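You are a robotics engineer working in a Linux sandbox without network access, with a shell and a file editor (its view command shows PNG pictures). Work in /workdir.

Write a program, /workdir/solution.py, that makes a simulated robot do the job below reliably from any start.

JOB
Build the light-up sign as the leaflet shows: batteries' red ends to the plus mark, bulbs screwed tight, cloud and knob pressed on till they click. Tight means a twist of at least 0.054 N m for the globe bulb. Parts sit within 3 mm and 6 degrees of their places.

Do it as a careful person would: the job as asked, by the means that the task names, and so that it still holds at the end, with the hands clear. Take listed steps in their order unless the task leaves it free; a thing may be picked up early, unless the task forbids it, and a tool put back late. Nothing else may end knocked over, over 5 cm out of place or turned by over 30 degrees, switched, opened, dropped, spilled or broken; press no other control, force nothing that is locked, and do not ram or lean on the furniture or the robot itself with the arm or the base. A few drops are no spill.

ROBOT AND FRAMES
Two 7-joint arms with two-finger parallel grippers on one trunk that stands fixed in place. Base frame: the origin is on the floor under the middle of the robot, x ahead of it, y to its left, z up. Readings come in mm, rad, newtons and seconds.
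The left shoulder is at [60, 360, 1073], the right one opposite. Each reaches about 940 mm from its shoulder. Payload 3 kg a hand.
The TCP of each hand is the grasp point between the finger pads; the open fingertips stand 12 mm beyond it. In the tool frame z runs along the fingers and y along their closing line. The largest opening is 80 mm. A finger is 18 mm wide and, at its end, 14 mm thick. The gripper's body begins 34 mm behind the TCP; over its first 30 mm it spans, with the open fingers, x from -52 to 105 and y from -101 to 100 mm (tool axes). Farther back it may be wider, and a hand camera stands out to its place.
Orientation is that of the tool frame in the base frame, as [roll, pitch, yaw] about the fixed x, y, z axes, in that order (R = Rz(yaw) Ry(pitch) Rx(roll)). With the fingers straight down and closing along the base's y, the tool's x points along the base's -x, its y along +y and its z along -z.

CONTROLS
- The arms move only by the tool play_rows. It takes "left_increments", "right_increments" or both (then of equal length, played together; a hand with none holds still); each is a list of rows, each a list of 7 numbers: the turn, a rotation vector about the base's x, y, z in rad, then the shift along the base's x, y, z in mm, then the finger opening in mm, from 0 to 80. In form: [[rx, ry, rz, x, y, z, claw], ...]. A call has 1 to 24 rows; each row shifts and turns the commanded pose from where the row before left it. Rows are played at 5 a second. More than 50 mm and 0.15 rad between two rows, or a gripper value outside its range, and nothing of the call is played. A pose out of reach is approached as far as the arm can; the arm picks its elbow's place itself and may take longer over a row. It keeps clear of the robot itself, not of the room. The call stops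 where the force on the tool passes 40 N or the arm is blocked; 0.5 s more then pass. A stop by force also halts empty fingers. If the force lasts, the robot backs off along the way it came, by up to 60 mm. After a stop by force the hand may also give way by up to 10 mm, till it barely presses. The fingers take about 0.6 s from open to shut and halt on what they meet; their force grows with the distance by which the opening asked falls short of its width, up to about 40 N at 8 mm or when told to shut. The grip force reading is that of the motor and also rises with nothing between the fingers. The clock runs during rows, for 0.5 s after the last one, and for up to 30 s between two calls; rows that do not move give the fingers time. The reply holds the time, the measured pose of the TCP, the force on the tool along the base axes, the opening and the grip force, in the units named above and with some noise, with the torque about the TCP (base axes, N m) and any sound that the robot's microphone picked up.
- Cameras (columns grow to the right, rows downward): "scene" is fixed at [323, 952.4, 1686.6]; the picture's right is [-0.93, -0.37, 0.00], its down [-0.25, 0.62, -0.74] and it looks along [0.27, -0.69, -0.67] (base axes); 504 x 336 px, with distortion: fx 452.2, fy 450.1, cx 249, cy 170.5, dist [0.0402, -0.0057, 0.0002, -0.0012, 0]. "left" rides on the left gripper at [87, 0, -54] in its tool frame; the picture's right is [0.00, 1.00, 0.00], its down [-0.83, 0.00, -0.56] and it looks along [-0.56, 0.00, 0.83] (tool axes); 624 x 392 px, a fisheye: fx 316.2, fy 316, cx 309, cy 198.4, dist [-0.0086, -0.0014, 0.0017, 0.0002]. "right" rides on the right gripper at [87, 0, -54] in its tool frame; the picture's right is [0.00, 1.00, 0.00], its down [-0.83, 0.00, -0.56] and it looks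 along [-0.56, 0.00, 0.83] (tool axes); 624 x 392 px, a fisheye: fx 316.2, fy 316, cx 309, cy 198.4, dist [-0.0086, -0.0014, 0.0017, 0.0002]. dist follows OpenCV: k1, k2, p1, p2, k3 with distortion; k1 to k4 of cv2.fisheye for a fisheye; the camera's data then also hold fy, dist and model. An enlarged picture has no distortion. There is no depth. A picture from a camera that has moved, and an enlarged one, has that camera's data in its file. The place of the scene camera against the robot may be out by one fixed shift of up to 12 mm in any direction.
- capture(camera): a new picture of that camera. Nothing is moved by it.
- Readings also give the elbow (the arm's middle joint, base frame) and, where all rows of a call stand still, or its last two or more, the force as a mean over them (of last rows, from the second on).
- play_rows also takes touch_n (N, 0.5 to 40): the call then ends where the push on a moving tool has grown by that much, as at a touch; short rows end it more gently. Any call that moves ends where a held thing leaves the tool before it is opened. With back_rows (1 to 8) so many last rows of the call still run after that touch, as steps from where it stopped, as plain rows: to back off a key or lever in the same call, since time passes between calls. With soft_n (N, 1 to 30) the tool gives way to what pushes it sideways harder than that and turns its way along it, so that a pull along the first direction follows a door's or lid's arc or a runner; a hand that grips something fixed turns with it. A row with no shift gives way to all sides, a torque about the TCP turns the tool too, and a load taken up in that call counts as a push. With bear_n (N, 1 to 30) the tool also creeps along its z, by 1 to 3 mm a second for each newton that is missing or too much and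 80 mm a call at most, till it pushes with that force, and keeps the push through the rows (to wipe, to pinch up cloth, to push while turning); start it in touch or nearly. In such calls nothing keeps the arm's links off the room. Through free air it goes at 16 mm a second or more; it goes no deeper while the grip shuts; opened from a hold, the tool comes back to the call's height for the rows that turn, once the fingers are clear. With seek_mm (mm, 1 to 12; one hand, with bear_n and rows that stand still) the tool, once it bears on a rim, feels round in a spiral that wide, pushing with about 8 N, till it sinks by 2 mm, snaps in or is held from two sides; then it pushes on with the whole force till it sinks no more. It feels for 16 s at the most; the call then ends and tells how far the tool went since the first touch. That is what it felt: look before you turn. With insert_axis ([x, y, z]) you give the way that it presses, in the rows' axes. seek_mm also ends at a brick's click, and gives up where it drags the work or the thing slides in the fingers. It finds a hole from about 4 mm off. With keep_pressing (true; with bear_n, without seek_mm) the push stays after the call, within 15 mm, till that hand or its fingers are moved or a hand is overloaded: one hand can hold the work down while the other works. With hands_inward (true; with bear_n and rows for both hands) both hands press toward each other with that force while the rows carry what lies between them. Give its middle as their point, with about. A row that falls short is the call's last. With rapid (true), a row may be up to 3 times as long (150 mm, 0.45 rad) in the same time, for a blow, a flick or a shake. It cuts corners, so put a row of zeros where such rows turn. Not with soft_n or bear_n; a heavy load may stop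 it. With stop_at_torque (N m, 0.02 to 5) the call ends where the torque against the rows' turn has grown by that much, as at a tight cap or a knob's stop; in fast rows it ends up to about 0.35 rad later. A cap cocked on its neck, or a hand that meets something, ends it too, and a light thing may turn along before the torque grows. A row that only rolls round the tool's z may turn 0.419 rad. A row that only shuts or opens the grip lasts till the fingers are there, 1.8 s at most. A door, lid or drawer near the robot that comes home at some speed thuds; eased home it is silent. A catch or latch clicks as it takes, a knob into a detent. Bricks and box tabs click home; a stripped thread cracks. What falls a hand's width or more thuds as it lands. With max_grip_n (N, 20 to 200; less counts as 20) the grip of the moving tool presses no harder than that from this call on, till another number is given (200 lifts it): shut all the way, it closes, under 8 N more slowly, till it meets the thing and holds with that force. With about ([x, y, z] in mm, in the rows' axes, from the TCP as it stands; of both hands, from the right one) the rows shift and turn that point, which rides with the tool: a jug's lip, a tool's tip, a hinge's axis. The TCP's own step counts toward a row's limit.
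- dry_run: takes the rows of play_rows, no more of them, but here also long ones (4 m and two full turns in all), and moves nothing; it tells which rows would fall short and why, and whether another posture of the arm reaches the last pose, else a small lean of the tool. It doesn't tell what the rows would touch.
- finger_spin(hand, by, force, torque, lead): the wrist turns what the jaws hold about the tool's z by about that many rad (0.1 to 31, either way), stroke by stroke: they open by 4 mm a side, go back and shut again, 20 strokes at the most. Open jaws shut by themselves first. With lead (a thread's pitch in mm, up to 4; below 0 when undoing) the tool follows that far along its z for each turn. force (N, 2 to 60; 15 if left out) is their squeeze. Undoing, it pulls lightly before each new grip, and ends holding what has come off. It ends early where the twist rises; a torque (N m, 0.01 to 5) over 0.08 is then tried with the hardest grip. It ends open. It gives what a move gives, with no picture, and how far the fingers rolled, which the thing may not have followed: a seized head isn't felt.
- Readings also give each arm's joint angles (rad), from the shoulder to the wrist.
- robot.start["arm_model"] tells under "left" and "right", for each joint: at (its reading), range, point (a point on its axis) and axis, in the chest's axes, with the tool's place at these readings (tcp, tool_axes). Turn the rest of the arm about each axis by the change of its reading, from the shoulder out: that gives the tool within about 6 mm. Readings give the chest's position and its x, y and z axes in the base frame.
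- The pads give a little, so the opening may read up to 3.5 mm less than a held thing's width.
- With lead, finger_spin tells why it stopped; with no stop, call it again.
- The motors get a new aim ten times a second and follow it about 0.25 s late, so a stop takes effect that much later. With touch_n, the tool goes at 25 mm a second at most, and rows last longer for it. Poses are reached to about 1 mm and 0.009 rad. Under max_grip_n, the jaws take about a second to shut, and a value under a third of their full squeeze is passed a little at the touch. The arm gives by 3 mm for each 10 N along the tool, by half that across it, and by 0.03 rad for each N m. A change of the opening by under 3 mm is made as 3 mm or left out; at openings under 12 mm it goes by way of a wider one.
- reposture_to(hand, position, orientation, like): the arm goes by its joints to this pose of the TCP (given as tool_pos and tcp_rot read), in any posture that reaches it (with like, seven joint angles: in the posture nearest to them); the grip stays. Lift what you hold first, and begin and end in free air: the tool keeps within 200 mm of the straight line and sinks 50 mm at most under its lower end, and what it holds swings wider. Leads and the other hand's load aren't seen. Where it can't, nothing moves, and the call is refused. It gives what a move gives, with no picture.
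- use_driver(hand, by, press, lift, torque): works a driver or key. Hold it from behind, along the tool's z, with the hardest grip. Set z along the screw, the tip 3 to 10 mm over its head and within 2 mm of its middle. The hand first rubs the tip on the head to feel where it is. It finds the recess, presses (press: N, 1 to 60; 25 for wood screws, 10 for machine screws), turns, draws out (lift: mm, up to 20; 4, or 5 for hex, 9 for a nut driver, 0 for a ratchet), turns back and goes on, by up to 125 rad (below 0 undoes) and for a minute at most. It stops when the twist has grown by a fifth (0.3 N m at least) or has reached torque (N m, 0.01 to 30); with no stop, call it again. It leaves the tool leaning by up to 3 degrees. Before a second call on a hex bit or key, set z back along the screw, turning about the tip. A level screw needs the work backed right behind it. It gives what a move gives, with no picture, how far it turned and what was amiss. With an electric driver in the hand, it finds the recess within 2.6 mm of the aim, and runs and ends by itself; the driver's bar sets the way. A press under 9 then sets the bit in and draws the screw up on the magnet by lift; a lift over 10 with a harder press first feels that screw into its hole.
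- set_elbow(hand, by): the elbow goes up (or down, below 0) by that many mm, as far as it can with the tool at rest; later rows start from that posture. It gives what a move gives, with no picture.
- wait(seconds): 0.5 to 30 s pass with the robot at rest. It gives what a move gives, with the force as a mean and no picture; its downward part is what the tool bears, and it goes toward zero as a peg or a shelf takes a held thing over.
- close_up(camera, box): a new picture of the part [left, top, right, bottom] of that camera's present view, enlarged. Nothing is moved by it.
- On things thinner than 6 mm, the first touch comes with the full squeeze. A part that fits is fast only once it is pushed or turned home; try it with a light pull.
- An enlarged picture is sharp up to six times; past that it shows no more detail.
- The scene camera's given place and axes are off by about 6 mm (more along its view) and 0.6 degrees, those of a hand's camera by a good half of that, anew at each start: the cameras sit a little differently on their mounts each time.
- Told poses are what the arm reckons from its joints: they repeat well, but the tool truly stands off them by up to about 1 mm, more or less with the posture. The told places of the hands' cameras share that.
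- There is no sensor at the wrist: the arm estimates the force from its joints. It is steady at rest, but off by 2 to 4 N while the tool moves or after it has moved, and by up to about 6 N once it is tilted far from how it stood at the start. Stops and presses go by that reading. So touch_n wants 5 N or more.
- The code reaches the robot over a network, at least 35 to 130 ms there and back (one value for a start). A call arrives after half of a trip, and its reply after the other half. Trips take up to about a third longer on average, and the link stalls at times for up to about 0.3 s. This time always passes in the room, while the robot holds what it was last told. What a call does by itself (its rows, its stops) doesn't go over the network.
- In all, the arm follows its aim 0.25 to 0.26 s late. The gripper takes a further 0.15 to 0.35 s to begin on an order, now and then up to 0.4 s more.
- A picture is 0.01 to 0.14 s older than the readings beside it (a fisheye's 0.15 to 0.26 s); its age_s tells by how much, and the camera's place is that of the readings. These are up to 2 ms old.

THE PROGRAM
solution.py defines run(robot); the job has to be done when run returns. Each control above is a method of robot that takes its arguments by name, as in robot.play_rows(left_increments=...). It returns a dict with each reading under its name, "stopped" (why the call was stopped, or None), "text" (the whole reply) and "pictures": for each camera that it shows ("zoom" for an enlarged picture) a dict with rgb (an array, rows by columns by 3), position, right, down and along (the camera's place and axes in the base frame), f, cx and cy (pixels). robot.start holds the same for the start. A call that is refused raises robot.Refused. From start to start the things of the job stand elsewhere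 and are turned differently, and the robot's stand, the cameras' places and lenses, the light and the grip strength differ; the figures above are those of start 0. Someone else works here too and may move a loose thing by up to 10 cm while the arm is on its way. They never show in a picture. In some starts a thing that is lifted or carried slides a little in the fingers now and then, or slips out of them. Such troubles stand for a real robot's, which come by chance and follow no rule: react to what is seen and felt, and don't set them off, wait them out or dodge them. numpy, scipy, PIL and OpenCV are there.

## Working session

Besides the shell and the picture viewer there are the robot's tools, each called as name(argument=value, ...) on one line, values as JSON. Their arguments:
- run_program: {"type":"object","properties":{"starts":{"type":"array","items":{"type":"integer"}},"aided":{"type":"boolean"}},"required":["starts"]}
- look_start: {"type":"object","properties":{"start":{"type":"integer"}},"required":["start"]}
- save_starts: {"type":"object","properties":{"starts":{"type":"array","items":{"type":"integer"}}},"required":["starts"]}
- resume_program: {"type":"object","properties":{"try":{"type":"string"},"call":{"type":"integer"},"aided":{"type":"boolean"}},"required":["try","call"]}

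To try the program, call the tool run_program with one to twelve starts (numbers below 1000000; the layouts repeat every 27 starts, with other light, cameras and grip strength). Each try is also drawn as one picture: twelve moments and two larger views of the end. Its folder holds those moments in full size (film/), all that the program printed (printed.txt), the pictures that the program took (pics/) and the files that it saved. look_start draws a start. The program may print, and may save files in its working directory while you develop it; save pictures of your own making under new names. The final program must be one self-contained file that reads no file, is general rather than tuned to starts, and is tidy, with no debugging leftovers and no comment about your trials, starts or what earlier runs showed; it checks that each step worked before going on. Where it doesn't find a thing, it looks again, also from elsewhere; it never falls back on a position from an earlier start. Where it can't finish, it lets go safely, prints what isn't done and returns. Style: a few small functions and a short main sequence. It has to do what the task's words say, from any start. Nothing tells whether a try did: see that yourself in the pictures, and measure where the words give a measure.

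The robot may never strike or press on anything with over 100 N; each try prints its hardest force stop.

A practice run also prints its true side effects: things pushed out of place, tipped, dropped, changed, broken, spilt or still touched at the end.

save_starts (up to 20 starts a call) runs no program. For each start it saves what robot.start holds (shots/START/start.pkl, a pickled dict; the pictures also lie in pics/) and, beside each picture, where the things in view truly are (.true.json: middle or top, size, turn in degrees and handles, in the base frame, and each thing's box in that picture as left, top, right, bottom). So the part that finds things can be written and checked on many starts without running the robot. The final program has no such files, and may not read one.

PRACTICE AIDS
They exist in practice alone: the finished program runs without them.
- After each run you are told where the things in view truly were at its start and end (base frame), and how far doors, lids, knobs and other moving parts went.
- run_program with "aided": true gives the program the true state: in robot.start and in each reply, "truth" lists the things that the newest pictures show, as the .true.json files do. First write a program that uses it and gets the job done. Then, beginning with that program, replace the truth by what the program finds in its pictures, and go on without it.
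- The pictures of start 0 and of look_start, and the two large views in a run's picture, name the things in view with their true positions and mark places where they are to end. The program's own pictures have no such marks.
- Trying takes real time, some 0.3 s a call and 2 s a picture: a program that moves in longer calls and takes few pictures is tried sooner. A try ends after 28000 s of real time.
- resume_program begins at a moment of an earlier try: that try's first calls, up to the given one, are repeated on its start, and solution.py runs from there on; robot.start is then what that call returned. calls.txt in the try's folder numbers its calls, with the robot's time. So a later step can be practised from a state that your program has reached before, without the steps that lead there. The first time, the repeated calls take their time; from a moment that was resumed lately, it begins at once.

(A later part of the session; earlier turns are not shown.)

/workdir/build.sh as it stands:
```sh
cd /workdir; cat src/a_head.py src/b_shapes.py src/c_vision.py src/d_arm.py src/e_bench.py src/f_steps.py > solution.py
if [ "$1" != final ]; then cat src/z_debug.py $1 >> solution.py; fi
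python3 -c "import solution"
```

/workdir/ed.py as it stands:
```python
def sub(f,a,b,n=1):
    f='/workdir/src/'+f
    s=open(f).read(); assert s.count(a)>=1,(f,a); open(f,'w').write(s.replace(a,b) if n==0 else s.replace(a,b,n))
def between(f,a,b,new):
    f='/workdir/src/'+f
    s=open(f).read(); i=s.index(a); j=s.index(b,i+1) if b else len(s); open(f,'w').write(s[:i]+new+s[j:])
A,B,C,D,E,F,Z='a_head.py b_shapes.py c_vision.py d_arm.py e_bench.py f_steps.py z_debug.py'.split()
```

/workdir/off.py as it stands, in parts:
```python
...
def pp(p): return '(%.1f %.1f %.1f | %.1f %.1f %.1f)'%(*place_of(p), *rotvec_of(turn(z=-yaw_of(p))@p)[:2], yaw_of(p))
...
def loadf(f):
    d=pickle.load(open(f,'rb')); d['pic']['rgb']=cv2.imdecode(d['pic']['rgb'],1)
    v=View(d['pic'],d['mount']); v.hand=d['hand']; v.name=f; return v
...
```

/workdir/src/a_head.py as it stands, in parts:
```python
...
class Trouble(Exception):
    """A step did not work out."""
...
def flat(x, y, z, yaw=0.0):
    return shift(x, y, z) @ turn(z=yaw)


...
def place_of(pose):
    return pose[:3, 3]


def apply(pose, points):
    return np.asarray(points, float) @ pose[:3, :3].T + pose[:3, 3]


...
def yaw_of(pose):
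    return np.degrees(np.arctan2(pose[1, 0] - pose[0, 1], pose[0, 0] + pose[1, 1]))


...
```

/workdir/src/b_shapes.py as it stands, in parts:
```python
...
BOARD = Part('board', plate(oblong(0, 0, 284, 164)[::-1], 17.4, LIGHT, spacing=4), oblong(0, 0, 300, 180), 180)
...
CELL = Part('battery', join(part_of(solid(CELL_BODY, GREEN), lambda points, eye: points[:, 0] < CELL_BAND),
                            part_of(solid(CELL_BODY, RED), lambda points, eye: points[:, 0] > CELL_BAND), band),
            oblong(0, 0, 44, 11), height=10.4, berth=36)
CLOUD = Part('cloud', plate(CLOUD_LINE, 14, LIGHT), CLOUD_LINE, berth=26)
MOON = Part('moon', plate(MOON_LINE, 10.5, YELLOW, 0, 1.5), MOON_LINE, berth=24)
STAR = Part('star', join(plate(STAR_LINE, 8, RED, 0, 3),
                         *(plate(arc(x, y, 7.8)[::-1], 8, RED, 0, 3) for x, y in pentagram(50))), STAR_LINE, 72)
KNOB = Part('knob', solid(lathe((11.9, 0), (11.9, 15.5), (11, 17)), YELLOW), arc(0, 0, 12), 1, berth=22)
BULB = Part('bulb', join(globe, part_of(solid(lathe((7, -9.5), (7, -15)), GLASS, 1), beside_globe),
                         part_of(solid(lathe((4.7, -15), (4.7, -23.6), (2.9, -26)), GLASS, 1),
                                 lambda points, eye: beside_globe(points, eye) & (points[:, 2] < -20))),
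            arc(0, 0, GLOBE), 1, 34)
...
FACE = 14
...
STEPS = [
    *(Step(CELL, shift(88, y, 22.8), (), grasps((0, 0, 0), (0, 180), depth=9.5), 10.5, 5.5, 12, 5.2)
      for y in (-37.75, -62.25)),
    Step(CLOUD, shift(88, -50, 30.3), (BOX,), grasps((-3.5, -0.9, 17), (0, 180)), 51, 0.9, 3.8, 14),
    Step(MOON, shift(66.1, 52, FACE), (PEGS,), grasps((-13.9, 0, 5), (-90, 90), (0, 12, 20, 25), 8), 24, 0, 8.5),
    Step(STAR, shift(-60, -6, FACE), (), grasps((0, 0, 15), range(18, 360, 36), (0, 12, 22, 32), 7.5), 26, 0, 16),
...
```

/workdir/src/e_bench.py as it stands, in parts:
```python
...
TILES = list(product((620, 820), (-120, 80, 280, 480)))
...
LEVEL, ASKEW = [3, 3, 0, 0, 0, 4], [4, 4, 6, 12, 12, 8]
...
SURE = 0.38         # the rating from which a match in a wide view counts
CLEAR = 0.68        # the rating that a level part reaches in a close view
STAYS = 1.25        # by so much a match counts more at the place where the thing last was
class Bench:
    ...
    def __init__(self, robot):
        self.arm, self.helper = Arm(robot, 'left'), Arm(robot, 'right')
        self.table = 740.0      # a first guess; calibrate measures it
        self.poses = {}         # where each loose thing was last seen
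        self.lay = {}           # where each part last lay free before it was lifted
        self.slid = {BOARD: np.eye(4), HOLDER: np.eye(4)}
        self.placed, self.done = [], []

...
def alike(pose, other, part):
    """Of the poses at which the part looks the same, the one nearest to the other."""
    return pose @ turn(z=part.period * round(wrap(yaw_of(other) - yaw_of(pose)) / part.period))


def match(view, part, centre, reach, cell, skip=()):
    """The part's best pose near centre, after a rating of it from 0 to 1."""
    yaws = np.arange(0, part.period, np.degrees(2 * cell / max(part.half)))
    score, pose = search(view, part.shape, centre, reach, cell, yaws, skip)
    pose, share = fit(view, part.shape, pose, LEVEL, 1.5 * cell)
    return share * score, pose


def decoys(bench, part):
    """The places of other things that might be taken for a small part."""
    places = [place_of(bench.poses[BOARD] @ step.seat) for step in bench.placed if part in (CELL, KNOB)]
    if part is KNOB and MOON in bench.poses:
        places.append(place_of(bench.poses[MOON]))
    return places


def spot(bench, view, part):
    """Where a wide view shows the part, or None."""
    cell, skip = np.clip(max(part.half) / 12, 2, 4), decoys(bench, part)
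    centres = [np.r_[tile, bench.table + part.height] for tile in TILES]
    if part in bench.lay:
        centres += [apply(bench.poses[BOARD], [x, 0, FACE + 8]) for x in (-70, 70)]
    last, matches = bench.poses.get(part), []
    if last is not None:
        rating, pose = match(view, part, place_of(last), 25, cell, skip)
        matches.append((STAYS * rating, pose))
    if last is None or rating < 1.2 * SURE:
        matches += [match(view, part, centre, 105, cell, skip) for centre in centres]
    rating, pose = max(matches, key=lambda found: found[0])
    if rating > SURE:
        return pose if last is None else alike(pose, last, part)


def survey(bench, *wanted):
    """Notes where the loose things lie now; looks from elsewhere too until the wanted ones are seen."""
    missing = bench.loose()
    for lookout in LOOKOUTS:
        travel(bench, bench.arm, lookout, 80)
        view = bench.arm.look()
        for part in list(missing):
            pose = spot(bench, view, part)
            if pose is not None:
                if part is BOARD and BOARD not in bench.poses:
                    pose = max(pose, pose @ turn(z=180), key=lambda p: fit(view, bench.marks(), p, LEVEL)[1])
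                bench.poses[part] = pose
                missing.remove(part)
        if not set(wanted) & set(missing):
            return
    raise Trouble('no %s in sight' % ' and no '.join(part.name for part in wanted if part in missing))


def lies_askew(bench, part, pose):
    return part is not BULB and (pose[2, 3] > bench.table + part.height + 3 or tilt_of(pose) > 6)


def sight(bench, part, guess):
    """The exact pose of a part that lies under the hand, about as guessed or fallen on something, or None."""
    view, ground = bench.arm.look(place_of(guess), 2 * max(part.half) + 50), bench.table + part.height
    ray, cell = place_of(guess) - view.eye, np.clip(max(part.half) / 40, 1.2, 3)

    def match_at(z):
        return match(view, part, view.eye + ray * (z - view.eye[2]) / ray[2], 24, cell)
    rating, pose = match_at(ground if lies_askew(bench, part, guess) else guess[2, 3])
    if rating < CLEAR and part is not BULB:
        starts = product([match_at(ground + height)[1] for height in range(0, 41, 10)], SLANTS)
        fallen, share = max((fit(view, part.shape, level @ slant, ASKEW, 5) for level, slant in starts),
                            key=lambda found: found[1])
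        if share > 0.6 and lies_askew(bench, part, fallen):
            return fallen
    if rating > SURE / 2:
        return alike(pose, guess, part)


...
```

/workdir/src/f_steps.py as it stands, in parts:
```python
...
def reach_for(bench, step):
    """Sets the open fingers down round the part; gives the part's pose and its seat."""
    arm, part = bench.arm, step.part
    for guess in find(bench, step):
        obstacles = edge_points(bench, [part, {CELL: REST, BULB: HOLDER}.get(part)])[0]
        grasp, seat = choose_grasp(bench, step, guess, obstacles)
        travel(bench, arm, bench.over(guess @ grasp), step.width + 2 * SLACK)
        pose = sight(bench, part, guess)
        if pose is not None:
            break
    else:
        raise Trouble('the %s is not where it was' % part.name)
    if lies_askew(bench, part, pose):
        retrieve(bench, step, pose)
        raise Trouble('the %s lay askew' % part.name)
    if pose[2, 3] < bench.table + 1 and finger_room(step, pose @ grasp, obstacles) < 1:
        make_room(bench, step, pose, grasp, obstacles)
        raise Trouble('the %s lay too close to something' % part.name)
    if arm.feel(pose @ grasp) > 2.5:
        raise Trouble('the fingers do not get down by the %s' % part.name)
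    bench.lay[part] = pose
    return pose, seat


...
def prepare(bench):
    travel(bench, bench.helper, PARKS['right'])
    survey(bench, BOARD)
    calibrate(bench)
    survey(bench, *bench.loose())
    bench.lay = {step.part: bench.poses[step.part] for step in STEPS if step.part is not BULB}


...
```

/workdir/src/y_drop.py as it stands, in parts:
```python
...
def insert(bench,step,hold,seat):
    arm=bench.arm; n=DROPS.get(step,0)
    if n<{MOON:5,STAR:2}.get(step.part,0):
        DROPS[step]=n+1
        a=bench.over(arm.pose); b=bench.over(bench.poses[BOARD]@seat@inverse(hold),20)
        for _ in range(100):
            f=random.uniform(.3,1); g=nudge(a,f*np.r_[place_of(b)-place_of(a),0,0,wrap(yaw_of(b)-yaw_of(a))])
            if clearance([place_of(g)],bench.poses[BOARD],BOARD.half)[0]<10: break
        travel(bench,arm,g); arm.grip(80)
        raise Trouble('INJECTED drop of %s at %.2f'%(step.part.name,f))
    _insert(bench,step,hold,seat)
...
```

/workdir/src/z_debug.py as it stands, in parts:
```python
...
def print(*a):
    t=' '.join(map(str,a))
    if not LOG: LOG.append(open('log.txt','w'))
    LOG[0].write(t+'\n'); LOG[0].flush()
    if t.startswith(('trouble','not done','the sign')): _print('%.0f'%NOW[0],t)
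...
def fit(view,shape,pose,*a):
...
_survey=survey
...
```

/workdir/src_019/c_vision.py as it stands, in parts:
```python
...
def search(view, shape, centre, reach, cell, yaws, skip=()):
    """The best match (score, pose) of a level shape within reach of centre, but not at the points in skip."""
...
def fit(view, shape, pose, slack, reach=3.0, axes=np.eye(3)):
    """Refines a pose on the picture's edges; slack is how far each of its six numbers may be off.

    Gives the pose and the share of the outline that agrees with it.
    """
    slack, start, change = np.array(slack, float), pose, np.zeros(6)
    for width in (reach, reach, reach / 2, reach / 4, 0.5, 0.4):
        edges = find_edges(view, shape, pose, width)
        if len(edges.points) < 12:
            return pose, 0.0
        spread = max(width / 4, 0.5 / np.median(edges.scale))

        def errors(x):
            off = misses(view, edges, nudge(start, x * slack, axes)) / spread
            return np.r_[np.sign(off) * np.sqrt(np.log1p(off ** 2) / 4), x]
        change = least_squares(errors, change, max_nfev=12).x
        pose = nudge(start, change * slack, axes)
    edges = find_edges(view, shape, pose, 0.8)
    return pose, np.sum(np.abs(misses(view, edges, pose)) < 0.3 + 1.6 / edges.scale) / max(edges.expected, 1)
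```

```bash
cd /workdir && python3 - <<'E'
from ed import *
sub(C,"< 0.3 + 1.6 / edges.scale","< 0.3 + 2 / edges.scale")
sub(E,'def match(view, part, centre, reach, cell, skip=()):','def match(view, part, centre, reach, cell, skip=(), slack=LEVEL):')
sub(E,'pose, share = fit(view, part.shape, pose, LEVEL, 1.5 * cell)','pose, share = fit(view, part.shape, pose, slack, 1.5 * cell)')
E
cat > /tmp/t.py <<'E'
import sys; sys.path.insert(0,'/workdir')
from off import *
import re,time
for run in ('021_start139','021_start146','021_start147'):
    log=open('/workdir/runs/%s/log.txt'%run).read(); t=float(re.search(r'calibrate \(array.*float64\(([\d.]+)',log)[1])
    l=[l for l in log[:log.index('no star in sight')].split('\n') if ' survey board' in l][-1]
    P={k:flat(float(x),float(y),t,float(a)) for k,x,y,a in re.findall(r'(\w+)\((-?\d+) (-?\d+) (-?\d+)\)',l)}
    fs=sorted(glob.glob('/workdir/runs/%s/*_survey.pkl'%run))[-10:-6]
    for f in fs:
        v=loadf(f); print(run,f[-14:],pp(v.hand))
        for h in (12,22):
            c=apply(P['board'],[-90,0,h]); yaws=np.arange(0,72,np.degrees(8/78)); t0=time.time()
            s,p=search(v,STAR.shape,c,105,4,yaws)
            a=fit(v,STAR.shape,p,LEVEL,6); b=fit(v,STAR.shape,p,ASKEW,6); d=fit(v,STAR.shape,b[0],ASKEW,6)
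            print('   h',h,'score %.2f level %.2f askew %.2f twice %.2f'%(s,a[1],b[1],d[1]),pp(d[0]))
E
python3 /tmp/t.py
```

```text
021_start139 073_survey.pkl (569.9 130.5 1050.3 | 0.3 -0.2 -0.2)
   h 12 score 0.42 level 0.44 askew 0.94 twice 0.94 (732.2 296.4 757.3 | -10.6 12.4 61.6)
   h 22 score 0.41 level 0.53 askew 0.93 twice 0.93 (730.3 295.1 759.9 | -10.8 12.7 61.3)
021_start139 074_survey.pkl (570.2 -60.9 980.0 | -0.1 0.1 -0.2)
   h 12 score 0.25 level 0.40 askew 0.70 twice 0.74 (738.2 307.2 751.3 | -11.3 -10.9 -12.8)
   h 22 score 0.25 level 0.42 askew 0.65 twice 0.69 (727.6 290.6 762.4 | -13.9 -8.5 -11.9)
021_start139 075_survey.pkl (620.0 330.1 980.3 | -0.1 0.1 -0.2)
   h 12 score 0.55 level 0.60 askew 0.98 twice 0.98 (730.9 295.4 761.4 | -11.5 12.9 60.5)
   h 22 score 0.54 level 0.57 askew 0.98 twice 0.98 (730.9 295.4 761.5 | -11.4 12.9 60.5)
021_start139 076_survey.pkl (689.4 129.9 979.7 | -0.2 -0.1 -89.4)
   h 12 score 0.10 level 0.16 askew 0.17 twice 0.18 (787.0 129.5 757.0 | -5.8 -6.6 14.7)
   h 22 score 0.12 level 0.18 askew 0.17 twice 0.18 (780.4 130.8 761.6 | -10.3 7.3 17.2)
021_start146 072_survey.pkl (570.1 129.0 1049.9 | 0.2 -0.3 0.1)
   h 12 score 0.43 level 0.55 askew 0.91 twice 0.90 (757.8 258.3 755.7 | -9.4 14.1 66.1)
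   h 22 score 0.42 level 0.49 askew 0.90 twice 0.90 (757.2 258.0 756.4 | -9.4 14.1 66.0)
021_start146 073_survey.pkl (570.2 -59.4 979.8 | -0.2 0.1 0.2)
   h 12 score 0.26 level 0.40 askew 0.44 twice 0.45 (759.5 278.3 748.9 | -12.8 -0.4 8.7)
   h 22 score 0.25 level 0.37 askew 0.44 twice 0.68 (757.5 262.8 757.4 | -17.2 -6.3 -6.9)
021_start146 074_survey.pkl (620.4 329.4 980.2 | 0.1 -0.1 -0.0)
   h 12 score 0.45 level 0.52 askew 0.96 twice 0.96 (750.2 255.8 764.4 | -8.9 15.3 64.9)
   h 22 score 0.49 level 0.57 askew 0.96 twice 0.96 (750.0 255.8 764.6 | -8.9 15.3 64.9)
021_start146 075_survey.pkl (690.1 130.6 980.0 | -0.1 0.1 -90.1)
   h 12 score 0.22 level 0.66 askew 0.99 twice 0.99 (751.5 254.9 765.7 | -14.3 16.8 64.5)
   h 22 score 0.23 level 0.71 askew 0.96 twice 0.97 (751.1 255.1 766.7 | -13.2 16.5 64.7)
021_start147 066_survey.pkl (570.0 129.9 1050.2 | -0.0 0.1 0.1)
   h 12 score 0.49 level 0.64 askew 0.92 twice 0.92 (760.4 271.4 752.2 | -3.0 12.3 66.5)
   h 22 score 0.47 level 0.65 askew 0.92 twice 0.92 (759.5 270.9 753.4 | -3.0 12.4 66.4)
021_start147 067_survey.pkl (569.5 -60.7 979.7 | 0.4 -0.2 0.2)
   h 12 score 0.34 level 0.48 askew 0.73 twice 0.73 (762.4 277.4 749.7 | -3.5 11.0 66.3)
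   h 22 score 0.32 level 0.51 askew 0.73 twice 0.73 (759.3 273.3 753.1 | -12.0 0.1 -5.8)
021_start147 068_survey.pkl (619.8 330.1 980.5 | -0.1 -0.1 -0.2)
   h 12 score 0.59 level 0.61 askew 0.98 twice 0.98 (758.3 270.1 756.7 | -13.5 0.0 -6.4)
   h 22 score 0.59 level 0.54 askew 0.97 twice 0.98 (758.1 270.2 756.8 | -13.5 0.1 -6.4)
021_start147 069_survey.pkl (690.5 130.3 979.5 | -0.2 0.1 -89.8)
   h 12 score 0.18 level 0.81 askew 0.96 twice 0.98 (757.9 270.4 756.2 | -7.9 12.8 65.6)
   h 22 score 0.18 level 0.92 askew 0.96 twice 0.96 (755.4 271.3 764.5 | -0.9 11.7 66.5)
```

```bash
cd /workdir && python3 - <<'E'
from ed import *
between(E,"def decoys(","def survey(",'''def decoys(bench, part):
    """The places of other things that might be taken for the part."""
    places = [place for sought, place in bench.misled if sought is part]
    if part in (CELL, KNOB):
        places += [place_of(bench.poses[BOARD] @ step.seat) for step in bench.placed]
    if part is KNOB and MOON in bench.poses:
        places.append(place_of(bench.poses[MOON]))
    return places


def spot(bench, view, part):
    """Where a wide view shows the part, or None."""
    cell, skip = np.clip(max(part.half) / 12, 2, 4), decoys(bench, part)
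    last, matches = bench.poses.get(part), []
    if last is not None:
        rating, pose = match(view, part, place_of(last), 25, cell, skip)
        matches.append((STAYS * rating, pose))
    if last is None or rating < 1.2 * SURE:
        matches += [match(view, part, np.r_[tile, bench.table + part.height], 105, cell, skip) for tile in TILES]
        if part in bench.lay:
            on_board = apply(bench.poses[BOARD], [[-90, 0, FACE + 8], [90, 0, FACE + 8]])
            matches += [match(view, part, centre, 105, cell, skip, ASKEW) for centre in on_board]
    rating, pose = max(matches, key=lambda found: found[0])
    if rating > SURE:
        pose = flat(*place_of(pose), yaw_of(pose))
        return pose if last is None else alike(pose, last, part)


''')
sub(E,"return part is not BULB and (pose[2, 3]","return part in bench.lay and (pose[2, 3]")
sub(E,"if rating < CLEAR and part is not BULB:","if rating < CLEAR and part in bench.lay:")
sub(E,"""        self.lay = {}           # where each part last lay free before it was lifted
""","""        self.lay = {}           # where the parts that can be retrieved after a fall lay before it
        self.misled = []        # parts, each with a place where a close view did not show it
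""")
sub(F,"""    else:
        raise Trouble('the %s is not where it was' % part.name)
""","""        bench.misled.append((part, place_of(guess)))
    else:
        raise Trouble('the %s is not where it was' % part.name)
""")
sub(F,"""    bench.lay[part] = pose
""","""    if part in bench.lay:
        bench.lay[part] = pose
""")
sub(F,"{step.part: bench.poses[step.part] for step in STEPS if step.part is not BULB}","{part: bench.poses[part] for part in (CELL, CLOUD, MOON, STAR)}")
s=open('/workdir/src/y_drop.py').read()
s=s.replace("{MOON:5,STAR:2}","{CLOUD:0,MOON:1,STAR:3}")
open('/workdir/src/y_drop.py','w').write(s)
E
sh build.sh src/y_drop.py; awk 'length > 120 {print FILENAME": "FNR": "length}' src/[a-f]_*.py; sed -n '/^def search/,/^    return best/p' src/c_vision.py | head -5;  sed -n '/^def reach_for/,/^def take/p' src/f_steps.py
```

```text
def search(view, shape, centre, reach, cell, yaws, skip=()):
    """The best match (score, pose) of a level shape within reach of centre, but not at the points in skip."""
    points, _, tints = shape(view.eye - centre)
    inner, margin = int(reach / cell), int((np.linalg.norm(points, axis=1).max() + 25) / cell)
    grid = cell * np.arange(-inner - margin, inner + margin + 1)
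def reach_for(bench, step):
    """Sets the open fingers down round the part; gives the part's pose and its seat."""
    arm, part = bench.arm, step.part
    for guess in find(bench, step):
        obstacles = edge_points(bench, [part, {CELL: REST, BULB: HOLDER}.get(part)])[0]
        grasp, seat = choose_grasp(bench, step, guess, obstacles)
        travel(bench, arm, bench.over(guess @ grasp), step.width + 2 * SLACK)
        pose = sight(bench, part, guess)
        if pose is not None:
            break
        bench.misled.append((part, place_of(guess)))
    else:
        raise Trouble('the %s is not where it was' % part.name)
    if lies_askew(bench, part, pose):
        retrieve(bench, step, pose)
        raise Trouble('the %s lay askew' % part.name)
    if pose[2, 3] < bench.table + 1 and finger_room(step, pose @ grasp, obstacles) < 1:
        make_room(bench, step, pose, grasp, obstacles)
        raise Trouble('the %s lay too close to something' % part.name)
    if arm.feel(pose @ grasp) > 2.5:
        raise Trouble('the fingers do not get down by the %s' % part.name)
    if part in bench.lay:
        bench.lay[part] = pose
    return pose, seat


def take(arm, step, pose):
```

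run_program(starts=[139,146,147,145,148])

```text
start 139: the program ran to its end; ended at 447 s after 285 calls; force stops 0; side effects: none; picture: runs/022_start139/film.png
truly, at the start (base frame, mm): sign board middle [779.0, 81.0, 757.0], turned -85.0 degrees; large star middle [759.0, 385.0, 751.0], turned -93.0 degrees; crescent moon middle [603.0, 355.0, 745.0], turned -135.0 degrees; globe bulb middle [674.0, -118.0, 767.0], turned -88.0 degrees; globe bulb middle [729.0, -117.0, 767.0], turned -88.0 degrees; globe bulb middle [784.0, -115.0, 767.0], turned -88.0 degrees; globe bulb middle [839.0, -114.0, 767.0], turned -88.0 degrees; globe bulb middle [894.0, -112.0, 767.0], turned -88.0 degrees; small battery middle [592.0, 53.0, 751.0], turned -78.0 degrees; small battery middle [633.0, 62.0, 751.0], turned -78.0 degrees; cloud cover middle [593.0, 188.0, 747.0], turned -86.0 degrees; dimmer knob middle [641.0, -18.0, 748.0], turned -110.0 degrees; battery rest middle [613.0, 58.0, 744.0], turned -78.0 degrees; bulb holder middle [784.0, -115.0, 749.0], turned -88.0 degrees
truly, at the end (base frame, mm): sign board middle [778.0, 83.0, 757.0], turned -84.0 degrees; large star middle [773.0, 143.0, 765.0], turned -84.0 degrees; crescent moon middle [836.0, 29.0, 759.0], turned -84.0 degrees; globe bulb middle [674.0, -118.0, 767.0], turned -88.0 degrees; globe bulb middle [729.0, -117.0, 767.0], turned -88.0 degrees; globe bulb middle [784.0, -115.0, 767.0], turned -88.0 degrees; globe bulb middle [839.0, -114.0, 767.0], turned -88.0 degrees; globe bulb middle [894.0, -112.0, 767.0], turned -88.0 degrees; small battery middle [592.0, 53.0, 751.0], turned -78.0 degrees; small battery middle [633.0, 62.0, 751.0], turned -78.0 degrees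; cloud cover middle [738.0, -10.0, 777.0], turned -84.0 degrees; dimmer knob middle [641.0, -18.0, 748.0], turned -110.0 degrees
129 trouble: the part slipped out of the fingers
180 trouble: the moon lay askew
238 trouble: INJECTED drop of star at 0.57
269 trouble: the star lay askew
294 trouble: INJECTED drop of star at 0.77
322 trouble: the star lay askew
347 trouble: INJECTED drop of star at 0.47
382 trouble: the star lay askew
447 the sign is built

start 146: the program ran to its end; ended at 551 s after 331 calls; force stops 0; side effects: none; picture: runs/022_start146/film.png
truly, at the start (base frame, mm): sign board middle [795.0, 61.0, 757.0], turned -85.0 degrees; large star middle [791.0, 346.0, 751.0], turned -79.0 degrees; crescent moon middle [604.0, 367.0, 745.0], turned -74.0 degrees; globe bulb middle [677.0, -143.0, 767.0], turned -90.0 degrees; globe bulb middle [732.0, -143.0, 767.0], turned -90.0 degrees; globe bulb middle [787.0, -143.0, 767.0], turned -90.0 degrees; globe bulb middle [842.0, -144.0, 767.0], turned -90.0 degrees; globe bulb middle [897.0, -144.0, 767.0], turned -90.0 degrees; small battery middle [600.0, 44.0, 751.0], turned -72.0 degrees; small battery middle [640.0, 57.0, 751.0], turned -72.0 degrees; cloud cover middle [623.0, 178.0, 747.0], turned -89.0 degrees; dimmer knob middle [656.0, -72.0, 748.0], turned -96.0 degrees; battery rest middle [620.0, 50.0, 744.0], turned -72.0 degrees; bulb holder middle [787.0, -143.0, 749.0], turned -90.0 degrees
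truly, at the end (base frame, mm): sign board middle [792.0, 63.0, 757.0], turned -85.0 degrees; large star middle [788.0, 124.0, 765.0], turned -85.0 degrees; crescent moon middle [849.0, 8.0, 759.0], turned -85.0 degrees; globe bulb middle [677.0, -143.0, 767.0], turned -90.0 degrees; globe bulb middle [732.0, -143.0, 767.0], turned -90.0 degrees; globe bulb middle [787.0, -143.0, 767.0], turned -90.0 degrees; globe bulb middle [842.0, -144.0, 767.0], turned -90.0 degrees; globe bulb middle [897.0, -144.0, 767.0], turned -90.0 degrees; small battery middle [600.0, 44.0, 751.0], turned -72.0 degrees; small battery middle [640.0, 57.0, 751.0], turned -72.0 degrees; cloud cover middle [751.0, -29.0, 777.0], turned -85.0 degrees; dimmer knob middle [656.0, -72.0, 748.0], turned -96.0 degrees
163 trouble: INJECTED drop of moon at 0.83
226 trouble: the moon lay askew
318 trouble: INJECTED drop of star at 0.72
351 trouble: the star lay askew
376 trouble: INJECTED drop of star at 0.53
408 trouble: the star lay askew
433 trouble: INJECTED drop of star at 0.58
464 trouble: the star lay askew
483 trouble: the star is not well in the fingers
550 the sign is built

start 147: the program ran to its end; ended at 418 s after 265 calls; force stops 0; side effects: none; picture: runs/022_start147/film.png
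truly, at the start (base frame, mm): sign board middle [807.0, 79.0, 757.0], turned -94.0 degrees; large star middle [795.0, 383.0, 751.0], turned -61.0 degrees; crescent moon middle [652.0, 314.0, 745.0], turned -94.0 degrees; globe bulb middle [634.0, -110.0, 767.0], turned -91.0 degrees; globe bulb middle [689.0, -112.0, 767.0], turned -91.0 degrees; globe bulb middle [744.0, -113.0, 767.0], turned -91.0 degrees; globe bulb middle [799.0, -114.0, 767.0], turned -91.0 degrees; globe bulb middle [853.0, -115.0, 767.0], turned -91.0 degrees; small battery middle [574.0, 108.0, 751.0], turned -70.0 degrees; small battery middle [613.0, 122.0, 751.0], turned -70.0 degrees; cloud cover middle [634.0, 228.0, 747.0], turned -98.0 degrees; dimmer knob middle [581.0, 11.0, 748.0], turned -73.0 degrees; battery rest middle [594.0, 115.0, 744.0], turned -70.0 degrees; bulb holder middle [744.0, -113.0, 749.0], turned -91.0 degrees
truly, at the end (base frame, mm): sign board middle [808.0, 79.0, 757.0], turned -93.0 degrees; large star middle [808.0, 147.0, 765.0], turned -21.0 degrees; crescent moon middle [856.0, 16.0, 759.0], turned -94.0 degrees; globe bulb middle [634.0, -110.0, 767.0], turned -91.0 degrees; globe bulb middle [689.0, -112.0, 767.0], turned -91.0 degrees; globe bulb middle [744.0, -113.0, 767.0], turned -91.0 degrees; globe bulb middle [799.0, -114.0, 767.0], turned -91.0 degrees; globe bulb middle [853.0, -115.0, 767.0], turned -91.0 degrees; small battery middle [574.0, 108.0, 751.0], turned -70.0 degrees; small battery middle [613.0, 122.0, 751.0], turned -70.0 degrees; cloud cover middle [753.0, -5.0, 777.0], turned -93.0 degrees; dimmer knob middle [581.0, 11.0, 748.0], turned -73.0 degrees
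135 trouble: INJECTED drop of moon at 0.96
167 trouble: the moon lay askew
226 trouble: INJECTED drop of star at 0.77
252 trouble: the star lay askew
276 trouble: INJECTED drop of star at 0.73
302 trouble: the star lay askew
327 trouble: INJECTED drop of star at 0.88
355 trouble: the star lay askew
418 the sign is built

start 145: the program ran to its end; ended at 554 s after 320 calls; force stops 2, the hardest at 40 N; side effects: none; picture: runs/022_start145/film.png
truly, at the start (base frame, mm): sign board middle [779.0, 76.0, 757.0], turned -84.0 degrees; large star middle [793.0, 347.0, 751.0], turned -76.0 degrees; crescent moon middle [644.0, 318.0, 745.0], turned -71.0 degrees; globe bulb middle [687.0, -155.0, 767.0], turned -82.0 degrees; globe bulb middle [741.0, -148.0, 767.0], turned -82.0 degrees; globe bulb middle [796.0, -141.0, 767.0], turned -82.0 degrees; globe bulb middle [850.0, -133.0, 767.0], turned -82.0 degrees; globe bulb middle [905.0, -126.0, 767.0], turned -82.0 degrees; small battery middle [595.0, 108.0, 751.0], turned -111.0 degrees; small battery middle [634.0, 93.0, 751.0], turned -111.0 degrees; cloud cover middle [588.0, 212.0, 747.0], turned -80.0 degrees; dimmer knob middle [607.0, 35.0, 748.0], turned -68.0 degrees; battery rest middle [615.0, 100.0, 744.0], turned -111.0 degrees; bulb holder middle [796.0, -141.0, 749.0], turned -82.0 degrees
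truly, at the end (base frame, mm): sign board middle [778.0, 78.0, 757.0], turned -84.0 degrees; large star middle [769.0, 250.0, 765.0], turned -79.0 degrees; crescent moon middle [836.0, 24.0, 759.0], turned -82.0 degrees; globe bulb middle [687.0, -155.0, 767.0], turned -82.0 degrees; globe bulb middle [741.0, -148.0, 767.0], turned -82.0 degrees; globe bulb middle [796.0, -141.0, 767.0], turned -82.0 degrees; globe bulb middle [850.0, -133.0, 767.0], turned -82.0 degrees; globe bulb middle [905.0, -126.0, 767.0], turned -82.0 degrees; small battery middle [594.0, 108.0, 751.0], turned -111.0 degrees; small battery middle [633.0, 93.0, 751.0], turned -111.0 degrees; cloud cover middle [739.0, -15.0, 777.0], turned -84.0 degrees; dimmer knob middle [607.0, 35.0, 748.0], turned -68.0 degrees
134 trouble: the moon is not well in the fingers
167 trouble: INJECTED drop of moon at 0.64
209 trouble: the moon lay askew
275 trouble: INJECTED drop of star at 0.87
305 trouble: the star lay askew
333 trouble: INJECTED drop of star at 0.45
364 trouble: the star lay askew
390 trouble: INJECTED drop of star at 0.49
415 trouble: the hand does not get there
442 trouble: the hand does not get there
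468 trouble: the hand does not get there
493 trouble: the hand does not get there
519 trouble: the hand does not get there
554 not done: star, bulb, bulb, bulb, bulb, bulb, knob

start 148: the program ran to its end; ended at 516 s after 316 calls; force stops 0; side effects: none; picture: runs/022_start148/film.png
truly, at the start (base frame, mm): sign board middle [793.0, 72.0, 757.0], turned -90.0 degrees; large star middle [806.0, 379.0, 751.0], turned -82.0 degrees; crescent moon middle [612.0, 332.0, 745.0], turned -126.0 degrees; globe bulb middle [588.0, -113.0, 767.0], turned -94.0 degrees; globe bulb middle [643.0, -117.0, 767.0], turned -94.0 degrees; globe bulb middle [698.0, -121.0, 767.0], turned -94.0 degrees; globe bulb middle [752.0, -126.0, 767.0], turned -94.0 degrees; globe bulb middle [807.0, -130.0, 767.0], turned -94.0 degrees; small battery middle [596.0, 70.0, 751.0], turned -87.0 degrees; small battery middle [638.0, 72.0, 751.0], turned -87.0 degrees; cloud cover middle [600.0, 159.0, 747.0], turned -60.0 degrees; dimmer knob middle [641.0, -9.0, 748.0], turned -84.0 degrees; battery rest middle [617.0, 71.0, 744.0], turned -87.0 degrees; bulb holder middle [698.0, -121.0, 749.0], turned -94.0 degrees; leaflet middle [1016.0, 244.0, 873.0], turned -86.0 degrees
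truly, at the end (base frame, mm): sign board middle [793.0, 72.0, 757.0], turned -89.0 degrees; large star middle [793.0, 133.0, 765.0], turned -89.0 degrees; crescent moon middle [846.0, 13.0, 759.0], turned -89.0 degrees; globe bulb middle [588.0, -113.0, 767.0], turned -94.0 degrees; globe bulb middle [643.0, -117.0, 767.0], turned -94.0 degrees; globe bulb middle [698.0, -121.0, 767.0], turned -94.0 degrees; globe bulb middle [752.0, -126.0, 767.0], turned -94.0 degrees; globe bulb middle [807.0, -130.0, 767.0], turned -94.0 degrees; small battery middle [596.0, 70.0, 751.0], turned -87.0 degrees; small battery middle [638.0, 72.0, 751.0], turned -87.0 degrees; cloud cover middle [745.0, -17.0, 777.0], turned -89.0 degrees; dimmer knob middle [641.0, -9.0, 748.0], turned -84.0 degrees
137 trouble: INJECTED drop of moon at 0.60
194 trouble: the moon lay askew
276 trouble: INJECTED drop of star at 0.61
315 trouble: the star lay askew
334 trouble: the star is not well in the fingers
361 trouble: INJECTED drop of star at 0.90
391 trouble: the star lay askew
416 trouble: INJECTED drop of star at 0.84
445 trouble: the star lay askew
516 the sign is built
```

```bash
cd /workdir && ls && wc -l src/*.py && cat build.sh show.sh brief.sh
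```

```text
bias.py
brief.sh
build.sh
cal6.pkl
cal7.pkl
dv.py
e1.py
e2.py
e3.py
e_lib.py
ed.py
ev.py
fb.py
geo.py
hv.py
lib0.py
lib1.py
mk.sh
mont.py
off.py
pics
runs
shots
show.sh
solution.py
src
src_014
src_019
start0
t1.py
t2.py
t3.py
t4.py
t5.py
t6.py
t7.py
t8.py
t9.py
tools.py
   87 src/a_head.py
  194 src/b_shapes.py
  131 src/c_vision.py
  109 src/d_arm.py
  277 src/e_bench.py
  276 src/f_steps.py
   18 src/x_dev.py
   29 src/y_drop.py
   41 src/y_inject.py
   85 src/z_debug.py
 1247 total
cd /workdir; cat src/a_head.py src/b_shapes.py src/c_vision.py src/d_arm.py src/e_bench.py src/f_steps.py > solution.py
if [ "$1" != final ]; then cat src/z_debug.py $1 >> solution.py; fi
python3 -c "import solution"
# show.sh RUN START [width] ; brief.sh hides routine lines
grep -v -E '^(left_|right_|chest|time)' runs/$1_start$2/log.txt | sed 's/_run_code>//' | cut -c1-${3:-260}
sh show.sh $1 $2 ${3:-230} | grep -v -E '_calibrate |sight_board|choose_grasp|check_hold kept|_sight |_hold |_offset_at_seat |   rating'
```

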